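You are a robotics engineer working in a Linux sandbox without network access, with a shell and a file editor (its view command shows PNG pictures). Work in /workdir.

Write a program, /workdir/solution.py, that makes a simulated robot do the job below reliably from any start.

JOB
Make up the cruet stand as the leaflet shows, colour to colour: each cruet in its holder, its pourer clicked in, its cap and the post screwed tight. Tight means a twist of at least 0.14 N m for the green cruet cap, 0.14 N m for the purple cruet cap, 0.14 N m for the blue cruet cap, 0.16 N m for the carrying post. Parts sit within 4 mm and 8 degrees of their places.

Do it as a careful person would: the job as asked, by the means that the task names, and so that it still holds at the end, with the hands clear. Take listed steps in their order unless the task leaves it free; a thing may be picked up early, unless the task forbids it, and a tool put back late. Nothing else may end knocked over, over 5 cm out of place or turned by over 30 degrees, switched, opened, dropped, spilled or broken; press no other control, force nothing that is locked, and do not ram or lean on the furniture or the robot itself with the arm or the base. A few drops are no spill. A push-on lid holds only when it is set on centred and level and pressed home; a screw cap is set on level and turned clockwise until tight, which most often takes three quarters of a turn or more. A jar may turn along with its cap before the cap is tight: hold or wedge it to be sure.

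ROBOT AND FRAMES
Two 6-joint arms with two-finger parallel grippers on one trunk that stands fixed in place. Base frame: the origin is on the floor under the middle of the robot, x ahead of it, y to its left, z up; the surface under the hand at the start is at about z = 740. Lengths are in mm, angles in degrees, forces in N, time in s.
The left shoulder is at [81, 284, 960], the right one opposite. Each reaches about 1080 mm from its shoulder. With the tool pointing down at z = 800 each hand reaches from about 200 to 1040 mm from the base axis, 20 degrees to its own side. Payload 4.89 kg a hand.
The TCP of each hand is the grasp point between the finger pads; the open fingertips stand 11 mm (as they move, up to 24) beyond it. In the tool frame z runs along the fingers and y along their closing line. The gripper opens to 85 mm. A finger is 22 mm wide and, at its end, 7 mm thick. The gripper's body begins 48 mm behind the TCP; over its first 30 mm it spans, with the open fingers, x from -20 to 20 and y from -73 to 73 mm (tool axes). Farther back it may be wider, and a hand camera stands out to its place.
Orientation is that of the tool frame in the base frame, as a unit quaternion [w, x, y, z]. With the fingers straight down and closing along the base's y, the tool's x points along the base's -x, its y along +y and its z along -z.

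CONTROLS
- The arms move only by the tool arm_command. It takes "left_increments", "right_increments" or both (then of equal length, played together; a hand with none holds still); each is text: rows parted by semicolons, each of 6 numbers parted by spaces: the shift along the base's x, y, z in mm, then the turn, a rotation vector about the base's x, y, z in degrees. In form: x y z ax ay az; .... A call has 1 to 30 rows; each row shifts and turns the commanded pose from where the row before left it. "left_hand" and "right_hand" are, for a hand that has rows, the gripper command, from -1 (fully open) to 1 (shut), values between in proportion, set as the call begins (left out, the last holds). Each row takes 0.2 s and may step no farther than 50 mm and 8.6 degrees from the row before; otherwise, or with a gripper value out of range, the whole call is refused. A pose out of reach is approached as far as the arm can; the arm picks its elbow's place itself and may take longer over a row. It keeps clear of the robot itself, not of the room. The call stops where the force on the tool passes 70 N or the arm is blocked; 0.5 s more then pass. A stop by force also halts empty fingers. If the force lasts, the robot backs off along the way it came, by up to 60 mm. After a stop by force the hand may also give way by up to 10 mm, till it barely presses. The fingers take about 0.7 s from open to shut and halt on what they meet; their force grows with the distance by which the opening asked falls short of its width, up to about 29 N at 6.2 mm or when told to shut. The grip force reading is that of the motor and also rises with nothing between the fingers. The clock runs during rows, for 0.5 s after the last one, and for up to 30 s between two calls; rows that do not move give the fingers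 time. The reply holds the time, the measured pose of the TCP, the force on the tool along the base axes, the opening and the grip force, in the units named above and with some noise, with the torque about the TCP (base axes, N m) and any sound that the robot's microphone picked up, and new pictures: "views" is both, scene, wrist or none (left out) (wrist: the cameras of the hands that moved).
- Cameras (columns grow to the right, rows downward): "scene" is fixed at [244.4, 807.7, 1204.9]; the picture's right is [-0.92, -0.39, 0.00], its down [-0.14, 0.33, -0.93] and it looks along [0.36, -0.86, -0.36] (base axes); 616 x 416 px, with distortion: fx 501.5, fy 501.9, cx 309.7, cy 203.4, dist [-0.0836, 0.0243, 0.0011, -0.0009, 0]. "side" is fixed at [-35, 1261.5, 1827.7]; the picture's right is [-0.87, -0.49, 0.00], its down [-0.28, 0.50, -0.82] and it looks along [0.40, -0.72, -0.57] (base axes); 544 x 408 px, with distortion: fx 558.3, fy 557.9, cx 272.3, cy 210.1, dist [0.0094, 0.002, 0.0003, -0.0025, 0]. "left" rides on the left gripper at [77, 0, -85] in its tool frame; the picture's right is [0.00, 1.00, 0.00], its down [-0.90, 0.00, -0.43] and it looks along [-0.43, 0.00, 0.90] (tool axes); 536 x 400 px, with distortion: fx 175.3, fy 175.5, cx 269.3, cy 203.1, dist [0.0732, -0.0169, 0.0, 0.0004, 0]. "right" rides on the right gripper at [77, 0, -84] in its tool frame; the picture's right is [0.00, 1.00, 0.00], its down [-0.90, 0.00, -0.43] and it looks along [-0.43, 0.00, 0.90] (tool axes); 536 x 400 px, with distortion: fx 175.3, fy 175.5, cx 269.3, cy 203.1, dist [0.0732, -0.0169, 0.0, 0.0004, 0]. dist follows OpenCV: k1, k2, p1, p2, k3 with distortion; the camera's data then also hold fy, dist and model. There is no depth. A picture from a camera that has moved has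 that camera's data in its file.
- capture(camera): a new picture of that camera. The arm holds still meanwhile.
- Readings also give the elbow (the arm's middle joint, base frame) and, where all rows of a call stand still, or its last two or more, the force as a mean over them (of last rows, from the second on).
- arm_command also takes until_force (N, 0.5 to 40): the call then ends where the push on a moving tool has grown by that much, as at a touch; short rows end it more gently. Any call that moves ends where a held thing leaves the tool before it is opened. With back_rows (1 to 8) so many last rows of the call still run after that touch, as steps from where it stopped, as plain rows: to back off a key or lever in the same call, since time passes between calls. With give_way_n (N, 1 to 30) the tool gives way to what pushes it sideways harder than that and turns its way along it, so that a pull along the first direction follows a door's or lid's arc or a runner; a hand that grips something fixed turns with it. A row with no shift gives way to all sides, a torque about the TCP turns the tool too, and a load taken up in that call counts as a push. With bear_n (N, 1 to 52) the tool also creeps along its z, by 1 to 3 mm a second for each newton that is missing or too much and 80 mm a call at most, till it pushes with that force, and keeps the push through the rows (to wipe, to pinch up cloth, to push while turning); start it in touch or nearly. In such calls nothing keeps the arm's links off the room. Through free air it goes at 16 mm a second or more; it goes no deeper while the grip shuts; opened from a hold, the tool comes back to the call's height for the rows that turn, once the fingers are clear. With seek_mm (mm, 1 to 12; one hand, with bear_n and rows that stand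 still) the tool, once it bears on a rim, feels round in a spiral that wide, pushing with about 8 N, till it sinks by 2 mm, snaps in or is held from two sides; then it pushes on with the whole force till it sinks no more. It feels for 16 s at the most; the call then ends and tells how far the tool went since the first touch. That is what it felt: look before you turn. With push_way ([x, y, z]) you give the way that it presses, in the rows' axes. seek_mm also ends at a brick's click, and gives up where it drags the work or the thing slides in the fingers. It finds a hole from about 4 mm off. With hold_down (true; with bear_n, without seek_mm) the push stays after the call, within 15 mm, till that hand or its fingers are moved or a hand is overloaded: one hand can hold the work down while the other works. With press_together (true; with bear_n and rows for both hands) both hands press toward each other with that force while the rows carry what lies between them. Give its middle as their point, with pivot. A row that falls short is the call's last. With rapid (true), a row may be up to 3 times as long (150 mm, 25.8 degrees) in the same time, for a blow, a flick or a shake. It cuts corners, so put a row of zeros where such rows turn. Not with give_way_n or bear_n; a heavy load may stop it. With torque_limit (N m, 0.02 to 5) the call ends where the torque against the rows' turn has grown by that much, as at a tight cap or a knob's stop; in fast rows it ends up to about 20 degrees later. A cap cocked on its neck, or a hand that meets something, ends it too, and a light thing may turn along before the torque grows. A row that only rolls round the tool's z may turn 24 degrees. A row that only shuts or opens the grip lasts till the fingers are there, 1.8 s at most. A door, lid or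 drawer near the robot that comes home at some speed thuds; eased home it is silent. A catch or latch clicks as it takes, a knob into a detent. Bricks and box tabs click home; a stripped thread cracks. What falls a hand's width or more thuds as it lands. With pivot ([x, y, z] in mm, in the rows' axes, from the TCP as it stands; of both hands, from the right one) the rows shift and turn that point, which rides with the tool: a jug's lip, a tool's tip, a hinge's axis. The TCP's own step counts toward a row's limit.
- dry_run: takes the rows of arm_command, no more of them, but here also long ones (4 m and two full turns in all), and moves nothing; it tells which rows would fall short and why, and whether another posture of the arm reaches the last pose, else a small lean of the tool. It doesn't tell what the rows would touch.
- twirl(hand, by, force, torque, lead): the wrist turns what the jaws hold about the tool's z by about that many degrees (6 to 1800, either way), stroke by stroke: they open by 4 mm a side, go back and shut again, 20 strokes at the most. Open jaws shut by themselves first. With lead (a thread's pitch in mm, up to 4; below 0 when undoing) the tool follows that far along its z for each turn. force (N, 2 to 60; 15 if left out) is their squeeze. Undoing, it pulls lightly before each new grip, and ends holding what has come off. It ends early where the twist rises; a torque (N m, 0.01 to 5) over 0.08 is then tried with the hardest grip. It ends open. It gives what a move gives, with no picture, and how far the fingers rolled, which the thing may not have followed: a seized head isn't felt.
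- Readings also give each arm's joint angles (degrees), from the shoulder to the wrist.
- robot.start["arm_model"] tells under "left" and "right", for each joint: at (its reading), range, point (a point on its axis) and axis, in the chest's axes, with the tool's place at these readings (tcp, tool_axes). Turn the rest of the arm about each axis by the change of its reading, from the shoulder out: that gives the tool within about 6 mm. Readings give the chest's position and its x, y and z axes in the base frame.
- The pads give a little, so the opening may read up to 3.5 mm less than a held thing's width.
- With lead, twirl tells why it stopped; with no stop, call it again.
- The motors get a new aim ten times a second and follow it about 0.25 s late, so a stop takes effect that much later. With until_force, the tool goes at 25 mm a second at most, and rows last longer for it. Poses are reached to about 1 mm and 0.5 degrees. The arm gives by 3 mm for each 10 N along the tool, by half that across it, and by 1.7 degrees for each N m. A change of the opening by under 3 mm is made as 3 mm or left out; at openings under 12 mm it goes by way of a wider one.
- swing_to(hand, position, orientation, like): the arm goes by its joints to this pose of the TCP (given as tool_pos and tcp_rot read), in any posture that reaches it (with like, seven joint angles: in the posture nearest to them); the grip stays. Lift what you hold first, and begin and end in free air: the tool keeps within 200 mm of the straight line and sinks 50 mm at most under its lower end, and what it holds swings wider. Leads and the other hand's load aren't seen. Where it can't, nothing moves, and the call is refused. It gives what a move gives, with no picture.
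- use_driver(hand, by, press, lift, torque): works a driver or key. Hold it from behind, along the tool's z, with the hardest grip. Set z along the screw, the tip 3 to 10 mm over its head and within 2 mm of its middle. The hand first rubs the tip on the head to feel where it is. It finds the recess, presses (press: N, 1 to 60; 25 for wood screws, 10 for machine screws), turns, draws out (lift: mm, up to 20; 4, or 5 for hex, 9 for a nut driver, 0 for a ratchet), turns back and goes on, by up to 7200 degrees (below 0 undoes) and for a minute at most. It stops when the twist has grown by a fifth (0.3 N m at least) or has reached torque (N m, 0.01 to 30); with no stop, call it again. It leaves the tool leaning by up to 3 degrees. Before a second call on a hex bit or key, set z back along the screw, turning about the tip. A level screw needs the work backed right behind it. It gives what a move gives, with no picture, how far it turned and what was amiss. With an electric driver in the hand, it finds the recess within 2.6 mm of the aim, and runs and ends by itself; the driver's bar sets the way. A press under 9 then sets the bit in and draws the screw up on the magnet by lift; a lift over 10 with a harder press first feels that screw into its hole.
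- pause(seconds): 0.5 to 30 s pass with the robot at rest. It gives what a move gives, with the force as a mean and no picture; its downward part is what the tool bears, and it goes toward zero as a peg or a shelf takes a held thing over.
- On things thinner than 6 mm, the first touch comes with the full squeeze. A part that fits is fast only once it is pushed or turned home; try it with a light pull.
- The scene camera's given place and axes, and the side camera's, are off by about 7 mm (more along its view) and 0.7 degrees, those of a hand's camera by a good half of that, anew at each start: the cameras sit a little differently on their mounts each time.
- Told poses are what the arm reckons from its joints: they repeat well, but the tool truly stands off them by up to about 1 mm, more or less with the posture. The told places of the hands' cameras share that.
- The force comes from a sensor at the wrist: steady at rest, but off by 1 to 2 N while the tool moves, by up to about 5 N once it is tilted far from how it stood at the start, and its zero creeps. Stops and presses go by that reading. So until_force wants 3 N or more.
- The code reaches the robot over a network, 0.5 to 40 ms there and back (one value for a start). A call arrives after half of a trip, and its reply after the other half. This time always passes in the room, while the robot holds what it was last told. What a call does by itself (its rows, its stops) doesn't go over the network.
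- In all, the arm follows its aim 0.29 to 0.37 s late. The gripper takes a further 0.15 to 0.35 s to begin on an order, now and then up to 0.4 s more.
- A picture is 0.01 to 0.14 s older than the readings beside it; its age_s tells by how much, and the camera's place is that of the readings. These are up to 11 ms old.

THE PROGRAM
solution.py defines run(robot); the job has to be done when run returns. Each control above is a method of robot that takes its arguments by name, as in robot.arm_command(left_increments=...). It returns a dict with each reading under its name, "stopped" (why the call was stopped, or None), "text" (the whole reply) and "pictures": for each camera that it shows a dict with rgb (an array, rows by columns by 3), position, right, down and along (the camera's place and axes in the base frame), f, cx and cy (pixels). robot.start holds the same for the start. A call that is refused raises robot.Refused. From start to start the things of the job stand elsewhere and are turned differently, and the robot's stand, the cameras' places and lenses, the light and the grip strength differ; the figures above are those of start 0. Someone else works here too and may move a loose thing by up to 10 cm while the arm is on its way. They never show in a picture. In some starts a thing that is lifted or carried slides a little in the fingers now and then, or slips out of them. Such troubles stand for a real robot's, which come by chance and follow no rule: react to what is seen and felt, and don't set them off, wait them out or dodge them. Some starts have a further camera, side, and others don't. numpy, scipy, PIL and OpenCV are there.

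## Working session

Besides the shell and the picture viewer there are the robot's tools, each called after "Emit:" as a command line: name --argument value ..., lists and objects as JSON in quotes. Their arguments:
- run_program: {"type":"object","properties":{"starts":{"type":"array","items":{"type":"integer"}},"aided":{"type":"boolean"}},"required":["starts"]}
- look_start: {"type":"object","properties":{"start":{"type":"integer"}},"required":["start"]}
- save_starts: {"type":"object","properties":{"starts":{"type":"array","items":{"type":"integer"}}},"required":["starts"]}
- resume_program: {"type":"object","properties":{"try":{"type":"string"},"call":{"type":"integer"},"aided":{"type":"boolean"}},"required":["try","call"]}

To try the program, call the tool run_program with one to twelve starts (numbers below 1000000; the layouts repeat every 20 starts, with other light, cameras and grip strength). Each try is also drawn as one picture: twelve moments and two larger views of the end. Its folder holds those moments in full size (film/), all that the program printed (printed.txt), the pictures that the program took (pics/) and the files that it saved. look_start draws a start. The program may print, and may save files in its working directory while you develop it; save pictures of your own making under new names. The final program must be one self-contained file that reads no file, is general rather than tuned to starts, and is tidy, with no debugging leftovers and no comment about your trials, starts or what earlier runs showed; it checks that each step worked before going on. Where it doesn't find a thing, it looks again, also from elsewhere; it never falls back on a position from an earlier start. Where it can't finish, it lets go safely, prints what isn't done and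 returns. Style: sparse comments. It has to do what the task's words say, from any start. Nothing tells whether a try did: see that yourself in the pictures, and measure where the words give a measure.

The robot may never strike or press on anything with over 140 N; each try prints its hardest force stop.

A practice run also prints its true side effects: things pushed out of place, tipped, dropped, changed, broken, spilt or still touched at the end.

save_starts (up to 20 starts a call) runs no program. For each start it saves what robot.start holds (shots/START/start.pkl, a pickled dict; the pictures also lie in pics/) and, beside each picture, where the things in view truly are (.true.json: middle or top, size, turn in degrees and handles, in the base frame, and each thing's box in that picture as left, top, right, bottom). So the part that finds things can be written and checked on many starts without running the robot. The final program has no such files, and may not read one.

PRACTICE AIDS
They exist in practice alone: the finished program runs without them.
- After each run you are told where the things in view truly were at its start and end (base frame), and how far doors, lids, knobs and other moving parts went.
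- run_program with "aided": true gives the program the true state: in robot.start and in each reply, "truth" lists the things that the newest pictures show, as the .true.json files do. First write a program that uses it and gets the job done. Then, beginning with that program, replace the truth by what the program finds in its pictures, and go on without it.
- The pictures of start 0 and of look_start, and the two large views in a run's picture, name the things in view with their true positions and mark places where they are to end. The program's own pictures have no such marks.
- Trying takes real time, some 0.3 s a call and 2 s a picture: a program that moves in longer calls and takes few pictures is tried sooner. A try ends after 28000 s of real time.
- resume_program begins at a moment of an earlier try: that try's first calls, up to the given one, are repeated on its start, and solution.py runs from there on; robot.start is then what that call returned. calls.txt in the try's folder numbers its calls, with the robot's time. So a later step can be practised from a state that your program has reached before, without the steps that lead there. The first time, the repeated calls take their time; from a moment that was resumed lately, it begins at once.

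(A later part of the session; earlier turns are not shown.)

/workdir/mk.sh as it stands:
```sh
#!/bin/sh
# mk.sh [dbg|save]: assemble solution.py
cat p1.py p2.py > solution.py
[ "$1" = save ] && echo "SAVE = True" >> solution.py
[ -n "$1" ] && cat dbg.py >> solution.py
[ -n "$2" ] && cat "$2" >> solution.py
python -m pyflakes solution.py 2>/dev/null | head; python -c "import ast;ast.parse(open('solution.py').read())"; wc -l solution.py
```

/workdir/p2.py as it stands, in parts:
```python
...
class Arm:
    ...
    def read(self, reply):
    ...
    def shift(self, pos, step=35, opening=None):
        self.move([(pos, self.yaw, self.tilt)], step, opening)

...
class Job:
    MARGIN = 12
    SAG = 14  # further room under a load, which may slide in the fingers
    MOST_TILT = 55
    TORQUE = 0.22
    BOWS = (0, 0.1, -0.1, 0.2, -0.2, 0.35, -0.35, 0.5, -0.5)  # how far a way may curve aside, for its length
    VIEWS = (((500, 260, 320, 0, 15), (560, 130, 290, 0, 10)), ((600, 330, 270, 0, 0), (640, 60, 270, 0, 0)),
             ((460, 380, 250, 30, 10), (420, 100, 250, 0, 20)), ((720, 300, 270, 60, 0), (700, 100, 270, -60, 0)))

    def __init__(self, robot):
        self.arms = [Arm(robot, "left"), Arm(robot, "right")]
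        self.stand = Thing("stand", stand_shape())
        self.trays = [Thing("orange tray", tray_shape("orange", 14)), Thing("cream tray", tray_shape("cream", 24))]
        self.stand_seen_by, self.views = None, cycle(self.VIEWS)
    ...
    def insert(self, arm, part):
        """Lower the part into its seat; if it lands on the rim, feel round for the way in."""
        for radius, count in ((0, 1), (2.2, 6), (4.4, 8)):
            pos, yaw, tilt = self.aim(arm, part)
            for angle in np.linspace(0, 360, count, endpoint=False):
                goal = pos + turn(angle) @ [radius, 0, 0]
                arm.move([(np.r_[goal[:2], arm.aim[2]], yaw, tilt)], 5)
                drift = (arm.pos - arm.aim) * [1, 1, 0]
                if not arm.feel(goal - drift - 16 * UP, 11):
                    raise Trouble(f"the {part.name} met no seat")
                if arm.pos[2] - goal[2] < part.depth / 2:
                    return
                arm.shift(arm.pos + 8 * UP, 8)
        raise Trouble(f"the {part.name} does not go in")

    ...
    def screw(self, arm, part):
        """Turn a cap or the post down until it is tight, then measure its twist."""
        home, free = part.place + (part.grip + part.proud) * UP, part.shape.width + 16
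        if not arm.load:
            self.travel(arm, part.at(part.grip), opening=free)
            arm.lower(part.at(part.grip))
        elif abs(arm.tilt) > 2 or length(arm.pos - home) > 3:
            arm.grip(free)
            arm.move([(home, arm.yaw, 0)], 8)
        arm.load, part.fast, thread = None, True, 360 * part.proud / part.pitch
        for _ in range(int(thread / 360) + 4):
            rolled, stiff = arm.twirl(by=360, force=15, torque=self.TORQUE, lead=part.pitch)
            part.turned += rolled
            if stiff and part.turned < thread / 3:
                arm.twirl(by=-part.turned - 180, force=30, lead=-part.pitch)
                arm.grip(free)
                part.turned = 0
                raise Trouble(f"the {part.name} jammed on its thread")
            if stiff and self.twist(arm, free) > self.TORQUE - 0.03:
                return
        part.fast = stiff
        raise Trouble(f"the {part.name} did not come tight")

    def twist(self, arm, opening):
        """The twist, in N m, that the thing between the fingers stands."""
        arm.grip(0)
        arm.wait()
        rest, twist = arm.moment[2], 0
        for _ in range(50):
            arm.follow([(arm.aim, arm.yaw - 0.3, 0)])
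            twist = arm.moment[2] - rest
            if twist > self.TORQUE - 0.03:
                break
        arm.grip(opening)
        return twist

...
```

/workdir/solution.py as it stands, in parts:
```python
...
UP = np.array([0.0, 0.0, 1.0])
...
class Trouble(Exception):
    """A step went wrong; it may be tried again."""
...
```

Emit:
run_program --starts '[409,412,413,414,415,416,417,418]' --aided true

```text
start 409: the program ran to its end; ended at 1198 s after 562 calls; force stops 0; side effects: none; picture: runs/025_start409/film.png
truly, at the start (base frame, mm): cruet stand middle [642.0, -115.0, 758.0], turned -4.0 degrees; light soy cruet middle [672.0, 77.0, 800.0], turned -90.0 degrees; dark soy cruet middle [672.0, 177.0, 800.0], turned -90.0 degrees; vinegar cruet middle [772.0, 77.0, 800.0], turned -90.0 degrees; green pourer middle [655.0, -297.0, 758.0], turned 90.0 degrees; green cruet cap middle [750.0, -365.0, 764.0], turned 90.0 degrees; purple pourer middle [655.0, -365.0, 758.0], turned 90.0 degrees; purple cruet cap middle [750.0, -433.0, 764.0], turned 90.0 degrees; blue pourer middle [619.0, -447.0, 755.0], turned 126.0 degrees; blue cruet cap middle [750.0, -297.0, 764.0], turned 90.0 degrees; carrying post middle [777.0, 182.0, 839.0], turned 90.0 degrees; cream tray middle [722.0, 127.0, 752.0], turned -90.0 degrees; orange tray middle [705.0, -365.0, 747.0], turned -90.0 degrees
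truly, at the end (base frame, mm): cruet stand middle [642.0, -115.0, 758.0], turned -4.0 degrees; light soy cruet middle [590.0, -140.0, 812.0], turned -67.0 degrees; dark soy cruet middle [690.0, -148.0, 812.0], turned -125.0 degrees; vinegar cruet middle [646.0, -57.0, 812.0], turned -97.0 degrees; green pourer middle [590.0, -140.0, 875.0], turned 117.0 degrees; green cruet cap middle [590.0, -140.0, 874.0], turned 88.0 degrees; purple pourer middle [690.0, -148.0, 875.0], turned 59.0 degrees; purple cruet cap middle [690.0, -148.0, 874.0], turned 90.0 degrees; blue pourer middle [646.0, -57.0, 875.0], turned 167.0 degrees; blue cruet cap middle [646.0, -57.0, 874.0], turned 87.0 degrees; carrying post middle [642.0, -115.0, 851.0], turned 87.0 degrees; orange tray middle [705.0, -365.0, 747.0], turned -90.0 degrees
the blue pourer left the fingers
the post left the fingers
the post left the fingers
The cruet stand is made up.

start 412: the program ran to its end; ended at 1136 s after 520 calls; force stops 0; side effects: none; picture: runs/025_start412/film.png
truly, at the start (base frame, mm): cruet stand middle [631.0, -10.0, 758.0], turned -95.0 degrees; light soy cruet middle [554.0, 189.0, 800.0], turned -89.0 degrees; dark soy cruet middle [551.0, 289.0, 800.0], turned -89.0 degrees; vinegar cruet middle [654.0, 191.0, 800.0], turned -89.0 degrees; green pourer middle [570.0, -205.0, 758.0], turned 80.0 degrees; green cruet cap middle [652.0, -288.0, 764.0], turned 80.0 degrees; purple pourer middle [558.0, -272.0, 758.0], turned 80.0 degrees; purple cruet cap middle [640.0, -355.0, 764.0], turned 80.0 degrees; blue pourer middle [466.0, -378.0, 751.0], turned -84.0 degrees; blue cruet cap middle [664.0, -221.0, 764.0], turned 80.0 degrees; carrying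 post middle [656.0, 296.0, 839.0], turned 91.0 degrees; cream tray middle [603.0, 240.0, 752.0], turned -89.0 degrees; orange tray middle [608.0, -280.0, 747.0], turned -100.0 degrees; leaflet middle [860.0, 44.0, 873.0], turned -90.0 degrees
truly, at the end (base frame, mm): cruet stand middle [631.0, -11.0, 758.0], turned -96.0 degrees; light soy cruet middle [607.0, 42.0, 812.0], turned -68.0 degrees; dark soy cruet middle [597.0, -58.0, 812.0], turned -128.0 degrees; vinegar cruet middle [689.0, -16.0, 812.0], turned -98.0 degrees; green pourer middle [607.0, 42.0, 875.0], turned 107.0 degrees; green cruet cap middle [607.0, 42.0, 874.0], turned 45.0 degrees; purple pourer middle [597.0, -58.0, 875.0], turned -84.0 degrees; purple cruet cap middle [597.0, -58.0, 874.0], turned 75.0 degrees; blue pourer middle [689.0, -16.0, 875.0], turned 78.0 degrees; blue cruet cap middle [689.0, -16.0, 874.0], turned 45.0 degrees; carrying post middle [631.0, -11.0, 851.0], turned 96.0 degrees; orange tray middle [608.0, -280.0, 747.0], turned -100.0 degrees; cream tray middle [603.0, 240.0, 752.0], turned -89.0 degrees
the blue cruet slid down in the fingers
the purple pourer left the fingers
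The cruet stand is made up.

start 413: the program ran to its end; ended at 1170 s after 541 calls; force stops 0; side effects: none; picture: runs/025_start413/film.png
truly, at the start (base frame, mm): cruet stand middle [741.0, -54.0, 758.0], turned -88.0 degrees; light soy cruet middle [711.0, 146.0, 800.0], turned -97.0 degrees; dark soy cruet middle [723.0, 245.0, 800.0], turned -97.0 degrees; vinegar cruet middle [810.0, 134.0, 800.0], turned -97.0 degrees; green pourer middle [705.0, -247.0, 758.0], turned 90.0 degrees; green cruet cap middle [800.0, -315.0, 764.0], turned 90.0 degrees; purple pourer middle [705.0, -315.0, 758.0], turned 90.0 degrees; purple cruet cap middle [800.0, -383.0, 764.0], turned 90.0 degrees; blue pourer middle [627.0, -320.0, 751.0], turned 155.0 degrees; blue cruet cap middle [800.0, -247.0, 764.0], turned 90.0 degrees; carrying post middle [828.0, 238.0, 839.0], turned 83.0 degrees; orange tray middle [755.0, -315.0, 747.0], turned -90.0 degrees; cream tray middle [767.0, 190.0, 752.0], turned -97.0 degrees
truly, at the end (base frame, mm): cruet stand middle [740.0, -54.0, 758.0], turned -88.0 degrees; light soy cruet middle [710.0, -4.0, 812.0], turned -61.0 degrees; dark soy cruet middle [713.0, -105.0, 812.0], turned -121.0 degrees; vinegar cruet middle [798.0, -52.0, 812.0], turned -91.0 degrees; green pourer middle [710.0, -4.0, 875.0], turned 120.0 degrees; green cruet cap middle [710.0, -4.0, 874.0], turned 102.0 degrees; purple pourer middle [713.0, -105.0, 875.0], turned 57.0 degrees; purple cruet cap middle [713.0, -105.0, 874.0], turned 87.0 degrees; blue pourer middle [798.0, -52.0, 875.0], turned 65.0 degrees; blue cruet cap middle [798.0, -52.0, 874.0], turned 145.0 degrees; carrying post middle [740.0, -54.0,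 851.0], turned 76.0 degrees
the blue cap left the fingers
the post left the fingers
The cruet stand is made up.

start 414: the program ran to its end; ended at 1229 s after 588 calls; force stops 0; side effects: none; picture: runs/025_start414/film.png
truly, at the start (base frame, mm): cruet stand middle [705.0, 36.0, 758.0], turned 11.0 degrees; light soy cruet middle [707.0, 233.0, 800.0], turned -91.0 degrees; dark soy cruet middle [710.0, 333.0, 800.0], turned -91.0 degrees; vinegar cruet middle [807.0, 231.0, 800.0], turned -91.0 degrees; green pourer middle [705.0, -147.0, 758.0], turned 90.0 degrees; green cruet cap middle [800.0, -215.0, 764.0], turned 90.0 degrees; purple pourer middle [705.0, -215.0, 758.0], turned 90.0 degrees; purple cruet cap middle [800.0, -283.0, 764.0], turned 90.0 degrees; blue pourer middle [604.0, -263.0, 751.0], turned 36.0 degrees; blue cruet cap middle [800.0, -147.0, 764.0], turned 90.0 degrees; carrying post middle [815.0, 336.0, 839.0], turned 89.0 degrees; orange tray middle [755.0, -215.0, 747.0], turned -90.0 degrees
truly, at the end (base frame, mm): cruet stand middle [705.0, 36.0, 758.0], turned 11.0 degrees; light soy cruet middle [661.0, -2.0, 812.0], turned -141.0 degrees; dark soy cruet middle [760.0, 17.0, 812.0], turned -111.0 degrees; vinegar cruet middle [694.0, 93.0, 812.0], turned -81.0 degrees; green pourer middle [661.0, -2.0, 875.0], turned 113.0 degrees; green cruet cap middle [661.0, -2.0, 874.0], turned 88.0 degrees; purple pourer middle [760.0, 17.0, 875.0], turned 88.0 degrees; purple cruet cap middle [760.0, 17.0, 874.0], turned 87.0 degrees; blue pourer middle [694.0, 93.0, 875.0], turned 144.0 degrees; blue cruet cap middle [694.0, 93.0, 874.0], turned 88.0 degrees; carrying post middle [705.0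, 36.0, 851.0], turned 98.0 degrees
the green cruet does not go in
the blue pourer left the fingers
The cruet stand is made up.

start 415: the program ran to its end; ended at 1237 s after 584 calls; force stops 0; side effects: none; picture: runs/025_start415/film.png
truly, at the start (base frame, mm): cruet stand middle [581.0, 2.0, 758.0], turned -90.0 degrees; light soy cruet middle [565.0, 201.0, 800.0], turned -92.0 degrees; dark soy cruet middle [569.0, 301.0, 800.0], turned -92.0 degrees; vinegar cruet middle [665.0, 197.0, 800.0], turned -92.0 degrees; green pourer middle [566.0, -193.0, 758.0], turned 82.0 degrees; green cruet cap middle [651.0, -274.0, 764.0], turned 82.0 degrees; purple pourer middle [556.0, -261.0, 758.0], turned 82.0 degrees; purple cruet cap middle [641.0, -341.0, 764.0], turned 82.0 degrees; blue pourer middle [527.0, -316.0, 755.0], turned 55.0 degrees; blue cruet cap middle [660.0, -206.0, 764.0], turned 82.0 degrees; carrying post middle [674.0, 302.0, 839.0], turned 88.0 degrees; cream tray middle [617.0, 249.0, 752.0], turned -92.0 degrees; orange tray middle [606.0, -268.0, 747.0], turned -98.0 degrees; leaflet middle [845.0, 32.0, 873.0], turned -90.0 degrees
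truly, at the end (base frame, mm): cruet stand middle [581.0, 3.0, 758.0], turned -90.0 degrees; light soy cruet middle [553.0, 53.0, 812.0], turned -63.0 degrees; dark soy cruet middle [552.0, -47.0, 812.0], turned -123.0 degrees; vinegar cruet middle [639.0, 2.0, 812.0], turned -92.0 degrees; green pourer middle [553.0, 53.0, 875.0], turned 109.0 degrees; green cruet cap middle [553.0, 53.0, 874.0], turned 45.0 degrees; purple pourer middle [552.0, -47.0, 875.0], turned 48.0 degrees; purple cruet cap middle [552.0, -47.0, 874.0], turned 79.0 degrees; blue pourer middle [639.0, 2.0, 875.0], turned 119.0 degrees; blue cruet cap middle [639.0, 2.0, 874.0], turned 130.0 degrees; carrying post middle [581.0, 3.0, 851.0], turned 81.0 degrees; orange tray middle [606.0, -268.0, 747.0], turned -98.0 degrees; cream tray middle [617.0, 249.0, 752.0], turned -92.0 degrees
the blue pourer left the fingers
the blue cap left the fingers
the fingers met something at the blue cap
the fingers met something at the blue cap
The cruet stand is made up.

start 416: the program ran to its end; ended at 1310 s after 660 calls; force stops 0; side effects: none; picture: runs/025_start416/film.png
truly, at the start (base frame, mm): cruet stand middle [689.0, -13.0, 758.0], turned 77.0 degrees; light soy cruet middle [705.0, 185.0, 800.0], turned -90.0 degrees; dark soy cruet middle [705.0, 285.0, 800.0], turned -90.0 degrees; vinegar cruet middle [805.0, 185.0, 800.0], turned -90.0 degrees; green pourer middle [724.0, -214.0, 758.0], turned 95.0 degrees; green cruet cap middle [825.0, -273.0, 764.0], turned 95.0 degrees; purple pourer middle [730.0, -282.0, 758.0], turned 95.0 degrees; purple cruet cap middle [831.0, -341.0, 764.0], turned 95.0 degrees; blue pourer middle [564.0, -313.0,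 751.0], turned -92.0 degrees; blue cruet cap middle [818.0, -205.0, 764.0], turned 95.0 degrees; carrying post middle [810.0, 290.0, 839.0], turned 90.0 degrees; cream tray middle [755.0, 235.0, 752.0], turned -90.0 degrees; orange tray middle [780.0, -277.0, 747.0], turned -85.0 degrees; leaflet middle [999.0, 90.0, 873.0], turned -92.0 degrees
truly, at the end (base frame, mm): cruet stand middle [689.0, -13.0, 758.0], turned 76.0 degrees; light soy cruet middle [706.0, -68.0, 812.0], turned -76.0 degrees; dark soy cruet middle [729.0, 29.0, 812.0], turned -136.0 degrees; vinegar cruet middle [633.0, 1.0, 812.0], turned -106.0 degrees; green pourer middle [706.0, -68.0, 875.0], turned 93.0 degrees; green cruet cap middle [706.0, -68.0, 874.0], turned -113.0 degrees; purple pourer middle [729.0, 29.0, 875.0], turned 139.0 degrees; purple cruet cap middle [729.0, 29.0, 874.0], turned 93.0 degrees; blue pourer middle [633.0, 1.0, 875.0], turned 63.0 degrees; blue cruet cap middle [633.0, 1.0, 874.0], turned 123.0 degrees; carrying post middle [689.0, -13.0, 851.0], turned 95.0 degrees
the purple pourer left the fingers
the green cap left the fingers
The cruet stand is made up.

start 417: the program ran to its end; ended at 1200 s after 569 calls; force stops 0; side effects: none; picture: runs/025_start417/film.png
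truly, at the start (base frame, mm): cruet stand middle [676.0, 26.0, 758.0], turned -88.0 degrees; light soy cruet middle [607.0, 241.0, 800.0], turned -86.0 degrees; dark soy cruet middle [601.0, 341.0, 800.0], turned -86.0 degrees; vinegar cruet middle [707.0, 248.0, 800.0], turned -86.0 degrees; green pourer middle [602.0, -144.0, 758.0], turned 90.0 degrees; green cruet cap middle [697.0, -212.0, 764.0], turned 90.0 degrees; purple pourer middle [602.0, -212.0, 758.0], turned 90.0 degrees; purple cruet cap middle [697.0, -280.0, 764.0], turned 90.0 degrees; blue pourer middle [619.0, -358.0, 751.0], turned -91.0 degrees; blue cruet cap middle [697.0, -144.0, 764.0], turned 90.0 degrees; carrying post middle [705.0, 353.0, 839.0], turned 94.0 degrees; orange tray middle [652.0, -212.0, 747.0], turned -90.0 degrees; cream tray middle [654.0, 295.0, 752.0], turned -86.0 degrees; leaflet middle [917.0, 38.0, 873.0], turned -90.0 degrees
truly, at the end (base frame, mm): cruet stand middle [677.0, 26.0, 758.0], turned -88.0 degrees; light soy cruet middle [646.0, 76.0, 812.0], turned -61.0 degrees; dark soy cruet middle [649.0, -25.0, 812.0], turned -121.0 degrees; vinegar cruet middle [735.0, 28.0, 812.0], turned -91.0 degrees; green pourer middle [646.0, 76.0, 875.0], turned 117.0 degrees; green cruet cap middle [646.0, 76.0, 874.0], turned -18.0 degrees; purple pourer middle [649.0, -25.0, 875.0], turned 41.0 degrees; purple cruet cap middle [649.0, -25.0, 874.0], turned 88.0 degrees; blue pourer middle [735.0, 28.0, 875.0], turned 99.0 degrees; blue cruet cap middle [735.0, 28.0, 874.0], turned 117.0 degrees; carrying post middle [677.0, 26.0, 851.0], turned 103.0 degrees; cream tray middle [654.0, 295.0, 752.0], turned -86.0 degrees; orange tray middle [652.0, -212.0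, 747.0], turned -90.0 degrees
the green cruet slid down in the fingers
the green cruet slid down in the fingers
the green cap left the fingers
The cruet stand is made up.

start 418: the program ran to its end; ended at 1120 s after 514 calls; force stops 0; side effects: none; picture: runs/025_start418/film.png
truly, at the start (base frame, mm): cruet stand middle [638.0, 48.0, 758.0], turned -85.0 degrees; light soy cruet middle [557.0, 260.0, 800.0], turned -94.0 degrees; dark soy cruet middle [565.0, 360.0, 800.0], turned -94.0 degrees; vinegar cruet middle [657.0, 252.0, 800.0], turned -94.0 degrees; green pourer middle [555.0, -147.0, 758.0], turned 91.0 degrees; green cruet cap middle [651.0, -213.0, 764.0], turned 91.0 degrees; purple pourer middle [556.0, -215.0, 758.0], turned 91.0 degrees; purple cruet cap middle [652.0, -281.0, 764.0], turned 91.0 degrees; blue pourer middle [456.0, -276.0, 751.0], turned 169.0 degrees; blue cruet cap middle [650.0, -145.0, 764.0], turned 91.0 degrees; carrying post middle [670.0, 357.0, 839.0], turned 86.0 degrees; cream tray middle [611.0, 306.0, 752.0], turned -94.0 degrees; orange tray middle [606.0, -214.0, 747.0], turned -89.0 degrees; leaflet middle [875.0, 72.0, 873.0], turned -92.0 degrees
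truly, at the end (base frame, mm): cruet stand middle [638.0, 48.0, 758.0], turned -85.0 degrees; light soy cruet middle [605.0, 96.0, 812.0], turned -58.0 degrees; dark soy cruet middle [613.0, -4.0, 812.0], turned -118.0 degrees; vinegar cruet middle [696.0, 53.0, 812.0], turned -88.0 degrees; green pourer middle [605.0, 96.0, 875.0], turned 117.0 degrees; green cruet cap middle [605.0, 96.0, 874.0], turned 89.0 degrees; purple pourer middle [613.0, -4.0, 875.0], turned 53.0 degrees; purple cruet cap middle [613.0, -4.0, 874.0], turned 89.0 degrees; blue pourer middle [696.0, 53.0, 875.0], turned 77.0 degrees; blue cruet cap middle [696.0, 53.0, 874.0], turned 97.0 degrees; carrying post middle [638.0, 48.0, 851.0], turned 86.0 degrees; cream tray middle [611.0, 306.0, 752.0], turned -94.0 degrees; orange tray middle [606.0, -214.0, 747.0], turned -89.0 degrees
the blue cruet slid down in the fingers
the post left the fingers
The cruet stand is made up.
```

```bash
cd /workdir && awk '/MOUNT green cruet/{f=1;c=0} f&&/MOUNT/&&c++>0{exit} f' runs/025_start414/log.txt | cut -c1-165 | head -70; grep -h "twist [0-9]" runs/025_*/log.txt | awk '{print $3}' | sort -n | uniq -c | tr '\n' ';'
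```

```text
 125.1 MOUNT green cruet call 65
 130.2     search green cruet [21, 22] q 0.82 err [ 0.1  0.8 -0.6] tilt 0/0 cpu 0.4
 130.2       fit blue cruet [21, 22] q 0.84 moved [ 0.8 -0.3  0. ] rot [ 0.   0.  -0.5] err [-0.8  0.5  0.4] tilt 0/0
 130.2       fit cream tray [21, 22] q 0.41 moved [-0.  -0.4  0. ] rot [ 0.   0.  -0.6] err [0.8 0.3 0. ] tilt 0/0
 132.8       fit green cruet [23] q 0.99 moved [ 0.2 -0.2 -0.1] rot [ 0.  0. -0.] err [ 0.4  0.6 -0.6] tilt 0/0
 136.9   feel False at [708.  234.1 819.9] from goal [ 0.9  0.3 -1. ] F [-0.4 -0.8  0.9]
 136.9       fit green cruet [24] q 0.80 moved [ 0.1 -0.1  0.2] rot [0.  0.  0.1] err [ 0.3  0.7 -0.4] tilt 0/0
 136.9       fit green cruet [21, 22, 24] q 0.80 moved [ 0.1 -0.1  0.2] rot [0. 0. 0.] err [ 0.2  0.7 -0.4] tilt 0/0
 139.0       fit-held green cruet [25] q 0.72 moved [ 0.5  0.8 -1.2] rot [0. 0. 0.] err [-1.3  0.9  0.8] tilt 0/0
 139.0   took green cruet left yaw -2 tilt 0 w 44.9 load [ 0.5  0.2 77. ] call 77
 140.5 DROP green cruet at row 9 of 16
 144.2    TRUTH light soy cruet [681.0, 93.0, 858.0] -> [678.0, 62.0, 834.0] 12
 148.7       fit-held green cruet [26] q 0.17 moved [-0.  -0.   5.3] rot [0. 0. 0.] err [-15.3 -16.9  18.8] tilt 0/28
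 148.7       fit-held green cruet [26] q 0.16 moved [0.  0.  5.1] rot [0. 0. 0.] err [-15.3 -16.9  19. ] tilt 0/28
 148.7       fit-held green cruet [26] q 0.16 moved [0.4 0.  2.1] rot [-0. -3. -0.] err [-15.5 -17.2  21.9] tilt 3/28
 148.7       fit stand [26] q 0.82 moved [-0.1 -0.4  0. ] rot [0. 0. 0.] err [ 0.7  0.7 -1. ] tilt 0/0
 148.7   aim [661.4  -0.6 832. ] yaw 41 tilt -0 load err [-14.3 -17.3  22.8] tilt 0/28 base err [ 0.8  1.2 -1. ] tilt 0/0
 151.8   feel True at [660.9  -1.  867.7] from goal [ 0.2 -0.  51.7] F [-1.4 -1.1  2.1]
 154.9       fit-held green cruet [27] q 0.18 moved [0.  0.  4.5] rot [0. 0. 0.] err [-17.8 -18.1  18.9] tilt 0/31
 154.9       fit-held green cruet [27] q 0.16 moved [0.  0.  4.5] rot [0. 0. 0.] err [-17.8 -18.1  18.9] tilt 0/31
 154.9       fit-held green cruet [27] q 0.18 moved [1.7 0.  1. ] rot [-0.  -0.1 -0. ] err [-19.1 -19.2  22.4] tilt 0/31
 154.9       fit stand [27] q 0.76 moved [ 0.  -0.3  0. ] rot [0.  0.  0.1] err [ 0.8  0.8 -1. ] tilt 0/0
 154.9   aim [661.4  -0.6 832. ] yaw 41 tilt -0 load err [-16.8 -18.3  22.2] tilt 0/31 base err [ 0.8  1.2 -1. ] tilt 0/0
 158.0   feel True at [664.   -0.1 868.6] from goal [ 1.3  0.9 52.6] F [-2.3 -1.3  2.3]
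 162.1   feel True at [662.8   0.6 868.8] from goal [-0.  -0.8 52.8] F [-2.  -2.   1.8]
 166.2   feel True at [659.6   0.8 867.9] from goal [-0.5  0.7 51.9] F [-2.8 -1.3  1.2]
 170.3   feel True at [659.4  -0.2 867.5] from goal [ 0.8  2.2 51.5] F [-0.9 -0.6  1.2]
 174.4   feel True at [660.6  -2.5 866.5] from goal [ 0.3  0.4 50.5] F [-0.8 -0.5  1.1]
 178.6   feel True at [662.5  -3.4 866.6] from goal [ 0.3 -0.2 50.6] F [-2.6 -1.8  1. ]
 180.9       fit-held green cruet [28] q 0.20 moved [0.  0.  5.3] rot [0. 0. 0.] err [-18.3 -19.2  17.9] tilt 0/34
 180.9       fit-held green cruet [28] q 0.18 moved [0.  0.  5.4] rot [0. 0. 0.] err [-18.3 -19.2  17.8] tilt 0/34
 180.9       fit-held green cruet [28] q 0.19 moved [1.2 0.  2.5] rot [ 0.  -0.7 -0. ] err [-19.2 -20.   20.8] tilt 0/34
 180.9       fit stand [28] q 0.79 moved [ 0.3 -0.3  0. ] rot [0. 0. 0.] err [ 1.1  0.8 -1. ] tilt 0/0
 180.9   aim [661.4  -0.6 832. ] yaw 41 tilt -0 load err [-17.4 -19.5  22. ] tilt 0/34 base err [ 0.8  1.2 -1. ] tilt 0/0
 183.8   feel True at [666.   -0.2 869.3] from goal [ 0.2  2.  53.3] F [-1.7 -2.6  0.8]
 187.8   feel True at [664.3   2.  870.6] from goal [-0.5  0.5 54.6] F [-1.8 -2.   1.5]
 191.9   feel True at [661.3   3.5 870.6] from goal [-0.2  0.6 54.6] F [-1.8 -1.   1.2]
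 196.1   feel True at [658.    2.8 868.7] from goal [ 0.1  1.8 52.7] F [-1.9 -1.2  1.6]
 200.3   feel True at [657.   -1.5 865.9] from goal [ 0.4 -0.4 49.9] F [-2.3 -1.1  0.9]
 204.5   feel True at [658.6  -3.7 865.2] from goal [ 0.7  1.5 49.2] F [-1.9 -1.1  1.4]
 205.8     off [ 0.   1.7 -2.1] at [658.6  -2.  871.1]
 211.1   feel True at [661.3  -6.5 864.2] from goal [ 0.1 -1.9 48.2] F [-2.1 -1.4  1.8]
 215.0   feel True at [664.7  -3.8 866.9] from goal [ 0.   0.4 50.9] F [-2.  -1.2  1.2]
 216.2 TROUBLE the green cruet does not go in call 135
 224.6   feel True at [496.1 151.5 842.1] from goal [ 0.8  1.3 18.1] F [-1.  -0.1 -1.7]
 225.8    TRUTH light soy cruet [514.0, 171.0, 800.0] -> [505.0, 165.0, 762.0] 90
 245.0     search green cruet [29, 30, 31, 32] q 0.63 err [ 0.   0.6 -0.2] tilt 89/90 cpu 10.8
 274.7     search green cruet [33, 34, 35, 36] q 0.66 err [-0.2  0.5 -0.1] tilt 89/90 cpu 11.1
 289.6       fit green cruet [37] q 0.59 moved [ 0.3 -0.3  0.8] rot [-0.   0.   0.2] err [0.  0.2 0.7] tilt 89/90
 292.7   feel False at [506.6 167.8 773.8] from goal [1.  1.1 0.2] F [-0.4 -0.4  0.9]
 292.7       fit green cruet [38] q 0.79 moved [-0.3 -1.2  1.5] rot [-0.   0.   0.1] err [-0.6 -0.6  1.4] tilt 89/90
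 292.7       fit green cruet [33, 34, 35, 36, 38] q 0.65 moved [ 0.1 -0.   0.2] rot [0. 0. 0.] err [-0.2  0.5  0.1] tilt 89/90
 294.7       fit-held green cruet [39] q 0.71 moved [ 0.7 -0.7 -1. ] rot [0. 0. 0.] err [ 1.  -0.6  0. ] tilt 89/90
 294.7   took green cruet left yaw 53 tilt 0 w 44.9 load [-53.5   0.1  12.2] call 167
 304.1   feel False at [494.9 149.8 781.2] from goal [ 0.2  1.3 -0.5] F [-0.4 -0.6 -2.1]
 305.8   feel True at [494.8 149.8 774.1] from goal [ 0.1  1.3 60.4] F [-0.8 -0.8 -1.6]
 316.5     search green cruet [40, 41] q 0.72 err [-0.6  0.8  1. ] tilt 89/90 cpu 0.5
 322.1       fit green cruet [42] q 0.66 moved [ 0.7  1.2 -1.3] rot [0.  0.  0.1] err [ 0.   2.  -0.3] tilt 89/90
 325.8   feel False at [495.3 160.4 771.6] from goal [ 0.9  0.5 -0.4] F [0.  1.5 2.7]
 325.8       fit green cruet [43] q 0.43 moved [ 0.6  0.5 -0.5] rot [ 0.  0. -0.] err [-0.   1.3  0.5] tilt 89/90
 325.8       fit green cruet [40, 41, 43] q 0.67 moved [ 0.4  0.1 -0.4] rot [0. 0. 0.] err [-0.3  0.9  0.6] tilt 89/90
 327.8       fit-held green cruet [44] q 0.15 moved [ 0.  -0.  -0.1] rot [0. 0. 0.] err [ 0.2  1.  -0.3] tilt 89/90
 327.8   took green cruet left yaw -91 tilt 40 w 45.2 load [-42.6  -0.   47.3] call 186
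 329.8       fit-held green cruet [45] q 0.52 moved [0.8 0.  0.9] rot [0. 0. 0.] err [ 0.1  1.2 -0.3] tilt 89/90
 329.8       fit-held green cruet [45] q 0.69 moved [4.3 0.  5.4] rot [0. 0. 0.] err [ 0.1  1.  -6. ] tilt 89/90
 329.8       fit-held green cruet [45] q 0.56 moved [ 1.  -0.   1.1] rot [0. 0. 0.] err [ 0.1  1.2 -0.6] tilt 89/90
 337.2   feel False at [495.2 135.5 810.4] from goal [0.4 1.3 0.3] F [-1.3 -0.1 -2.6]
 338.7   feel True at [495.  135.6 803.7] from goal [ 0.2  1.4 61.6] F [-2.   0.8 -2.4]
 350.8     search green cruet [46, 47] q 0.75 err [-0.4  0.7  0.2] tilt 0/0 cpu 0.4
 353.3       fit green cruet [48] q 0.82 moved [-0.1  0.1 -0.5] rot [0. 0. 0.] err [-0.5  0.7 -0.3] tilt 0/0
      3 0.20;      4 0.21;      4 0.22;      4 0.23;      6 0.24;      4 0.25;      4 0.27;      1 0.36;      1 0.48;      1 0.51;
```

```bash
cd /workdir && python - <<'E'
s=open('p2.py').read()
old="""                if arm.pos[2] - goal[2] < part.depth / 2:
                    return
                arm.shift(arm.pos + 8 * UP, 8)
"""
new="""                short = arm.pos[2] - goal[2]
                if short < part.depth / 2:
                    return
                if short > part.depth + 12:
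                    raise Trouble(f"the {part.name} met something above its seat")
                arm.shift(arm.pos + 8 * UP, 8)
"""
assert old in s; s=s.replace(old,new)
old="""            if stiff and self.twist(arm, free) > self.TORQUE - 0.03:
                return
"""
new="""            if stiff and (twist := self.twist(arm, free)) > self.TIGHT:
                print(f"The {part.name} stands a twist of {twist:.2f} N m.")
                return
"""
assert old in s; s=s.replace(old,new)
old="            if twist > self.TORQUE - 0.03:\n"
assert old in s; s=s.replace(old,"            if twist > self.TIGHT:\n")
old="    TORQUE = 0.22\n"
assert old in s; s=s.replace(old,"    TORQUE, TIGHT = 0.22, 0.19  # N m: the twist to screw to, and the least that counts as tight\n")
open('p2.py','w').write(s)
E
./mk.sh && diff solution.py final_022.py; awk 'length>120' solution.py | wc -l; grep -cE "truth|pickle|open\(|aided|_wrap" solution.py; grep -h "feel True" runs/018_*/log.txt runs/016_*/log.txt | awk -F'from goal' '{print $2}' | tr -d '[]' | awk '{print int($3)}' | sort -n | uniq -c | tr '\n' ';'
```

```text
1268 solution.py
708c708
<     TORQUE, TIGHT = 0.22, 0.19  # N m: the twist to screw to, and the least that counts as tight
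---
>     TORQUE = 0.22
986c986
<             if length(arm.pos - pos) > 7:
---
>             if length(arm.pos - pos) > 5:
988c988
<             arm.shift(arm.pos + 2.5 * UP)
---
>             arm.shift(arm.pos + 1.5 * UP)
1133,1134c1133
<                 short = arm.pos[2] - goal[2]
<                 if short < part.depth / 2:
---
>                 if arm.pos[2] - goal[2] < part.depth / 2:
1136,1137d1134
<                 if short > part.depth + 12:
<                     raise Trouble(f"the {part.name} met something above its seat")
1179,1180c1176
<             if stiff and (twist := self.twist(arm, free)) > self.TIGHT:
<                 print(f"The {part.name} stands a twist of {twist:.2f} N m.")
---
>             if stiff and self.twist(arm, free) > self.TORQUE - 0.03:
1193c1189
<             if twist > self.TIGHT:
---
>             if twist > self.TORQUE - 0.03:
0
0
      1 3;     10 7;     19 8;     30 9;     12 10;      2 11;      9 13;     22 14;     46 15;     81 16;     64 17;     15 18;      1 19;      1 20;      4 28;     14 29;     16 30;     17 31;      4 32;      3 33;      1 34;      1 36;
```

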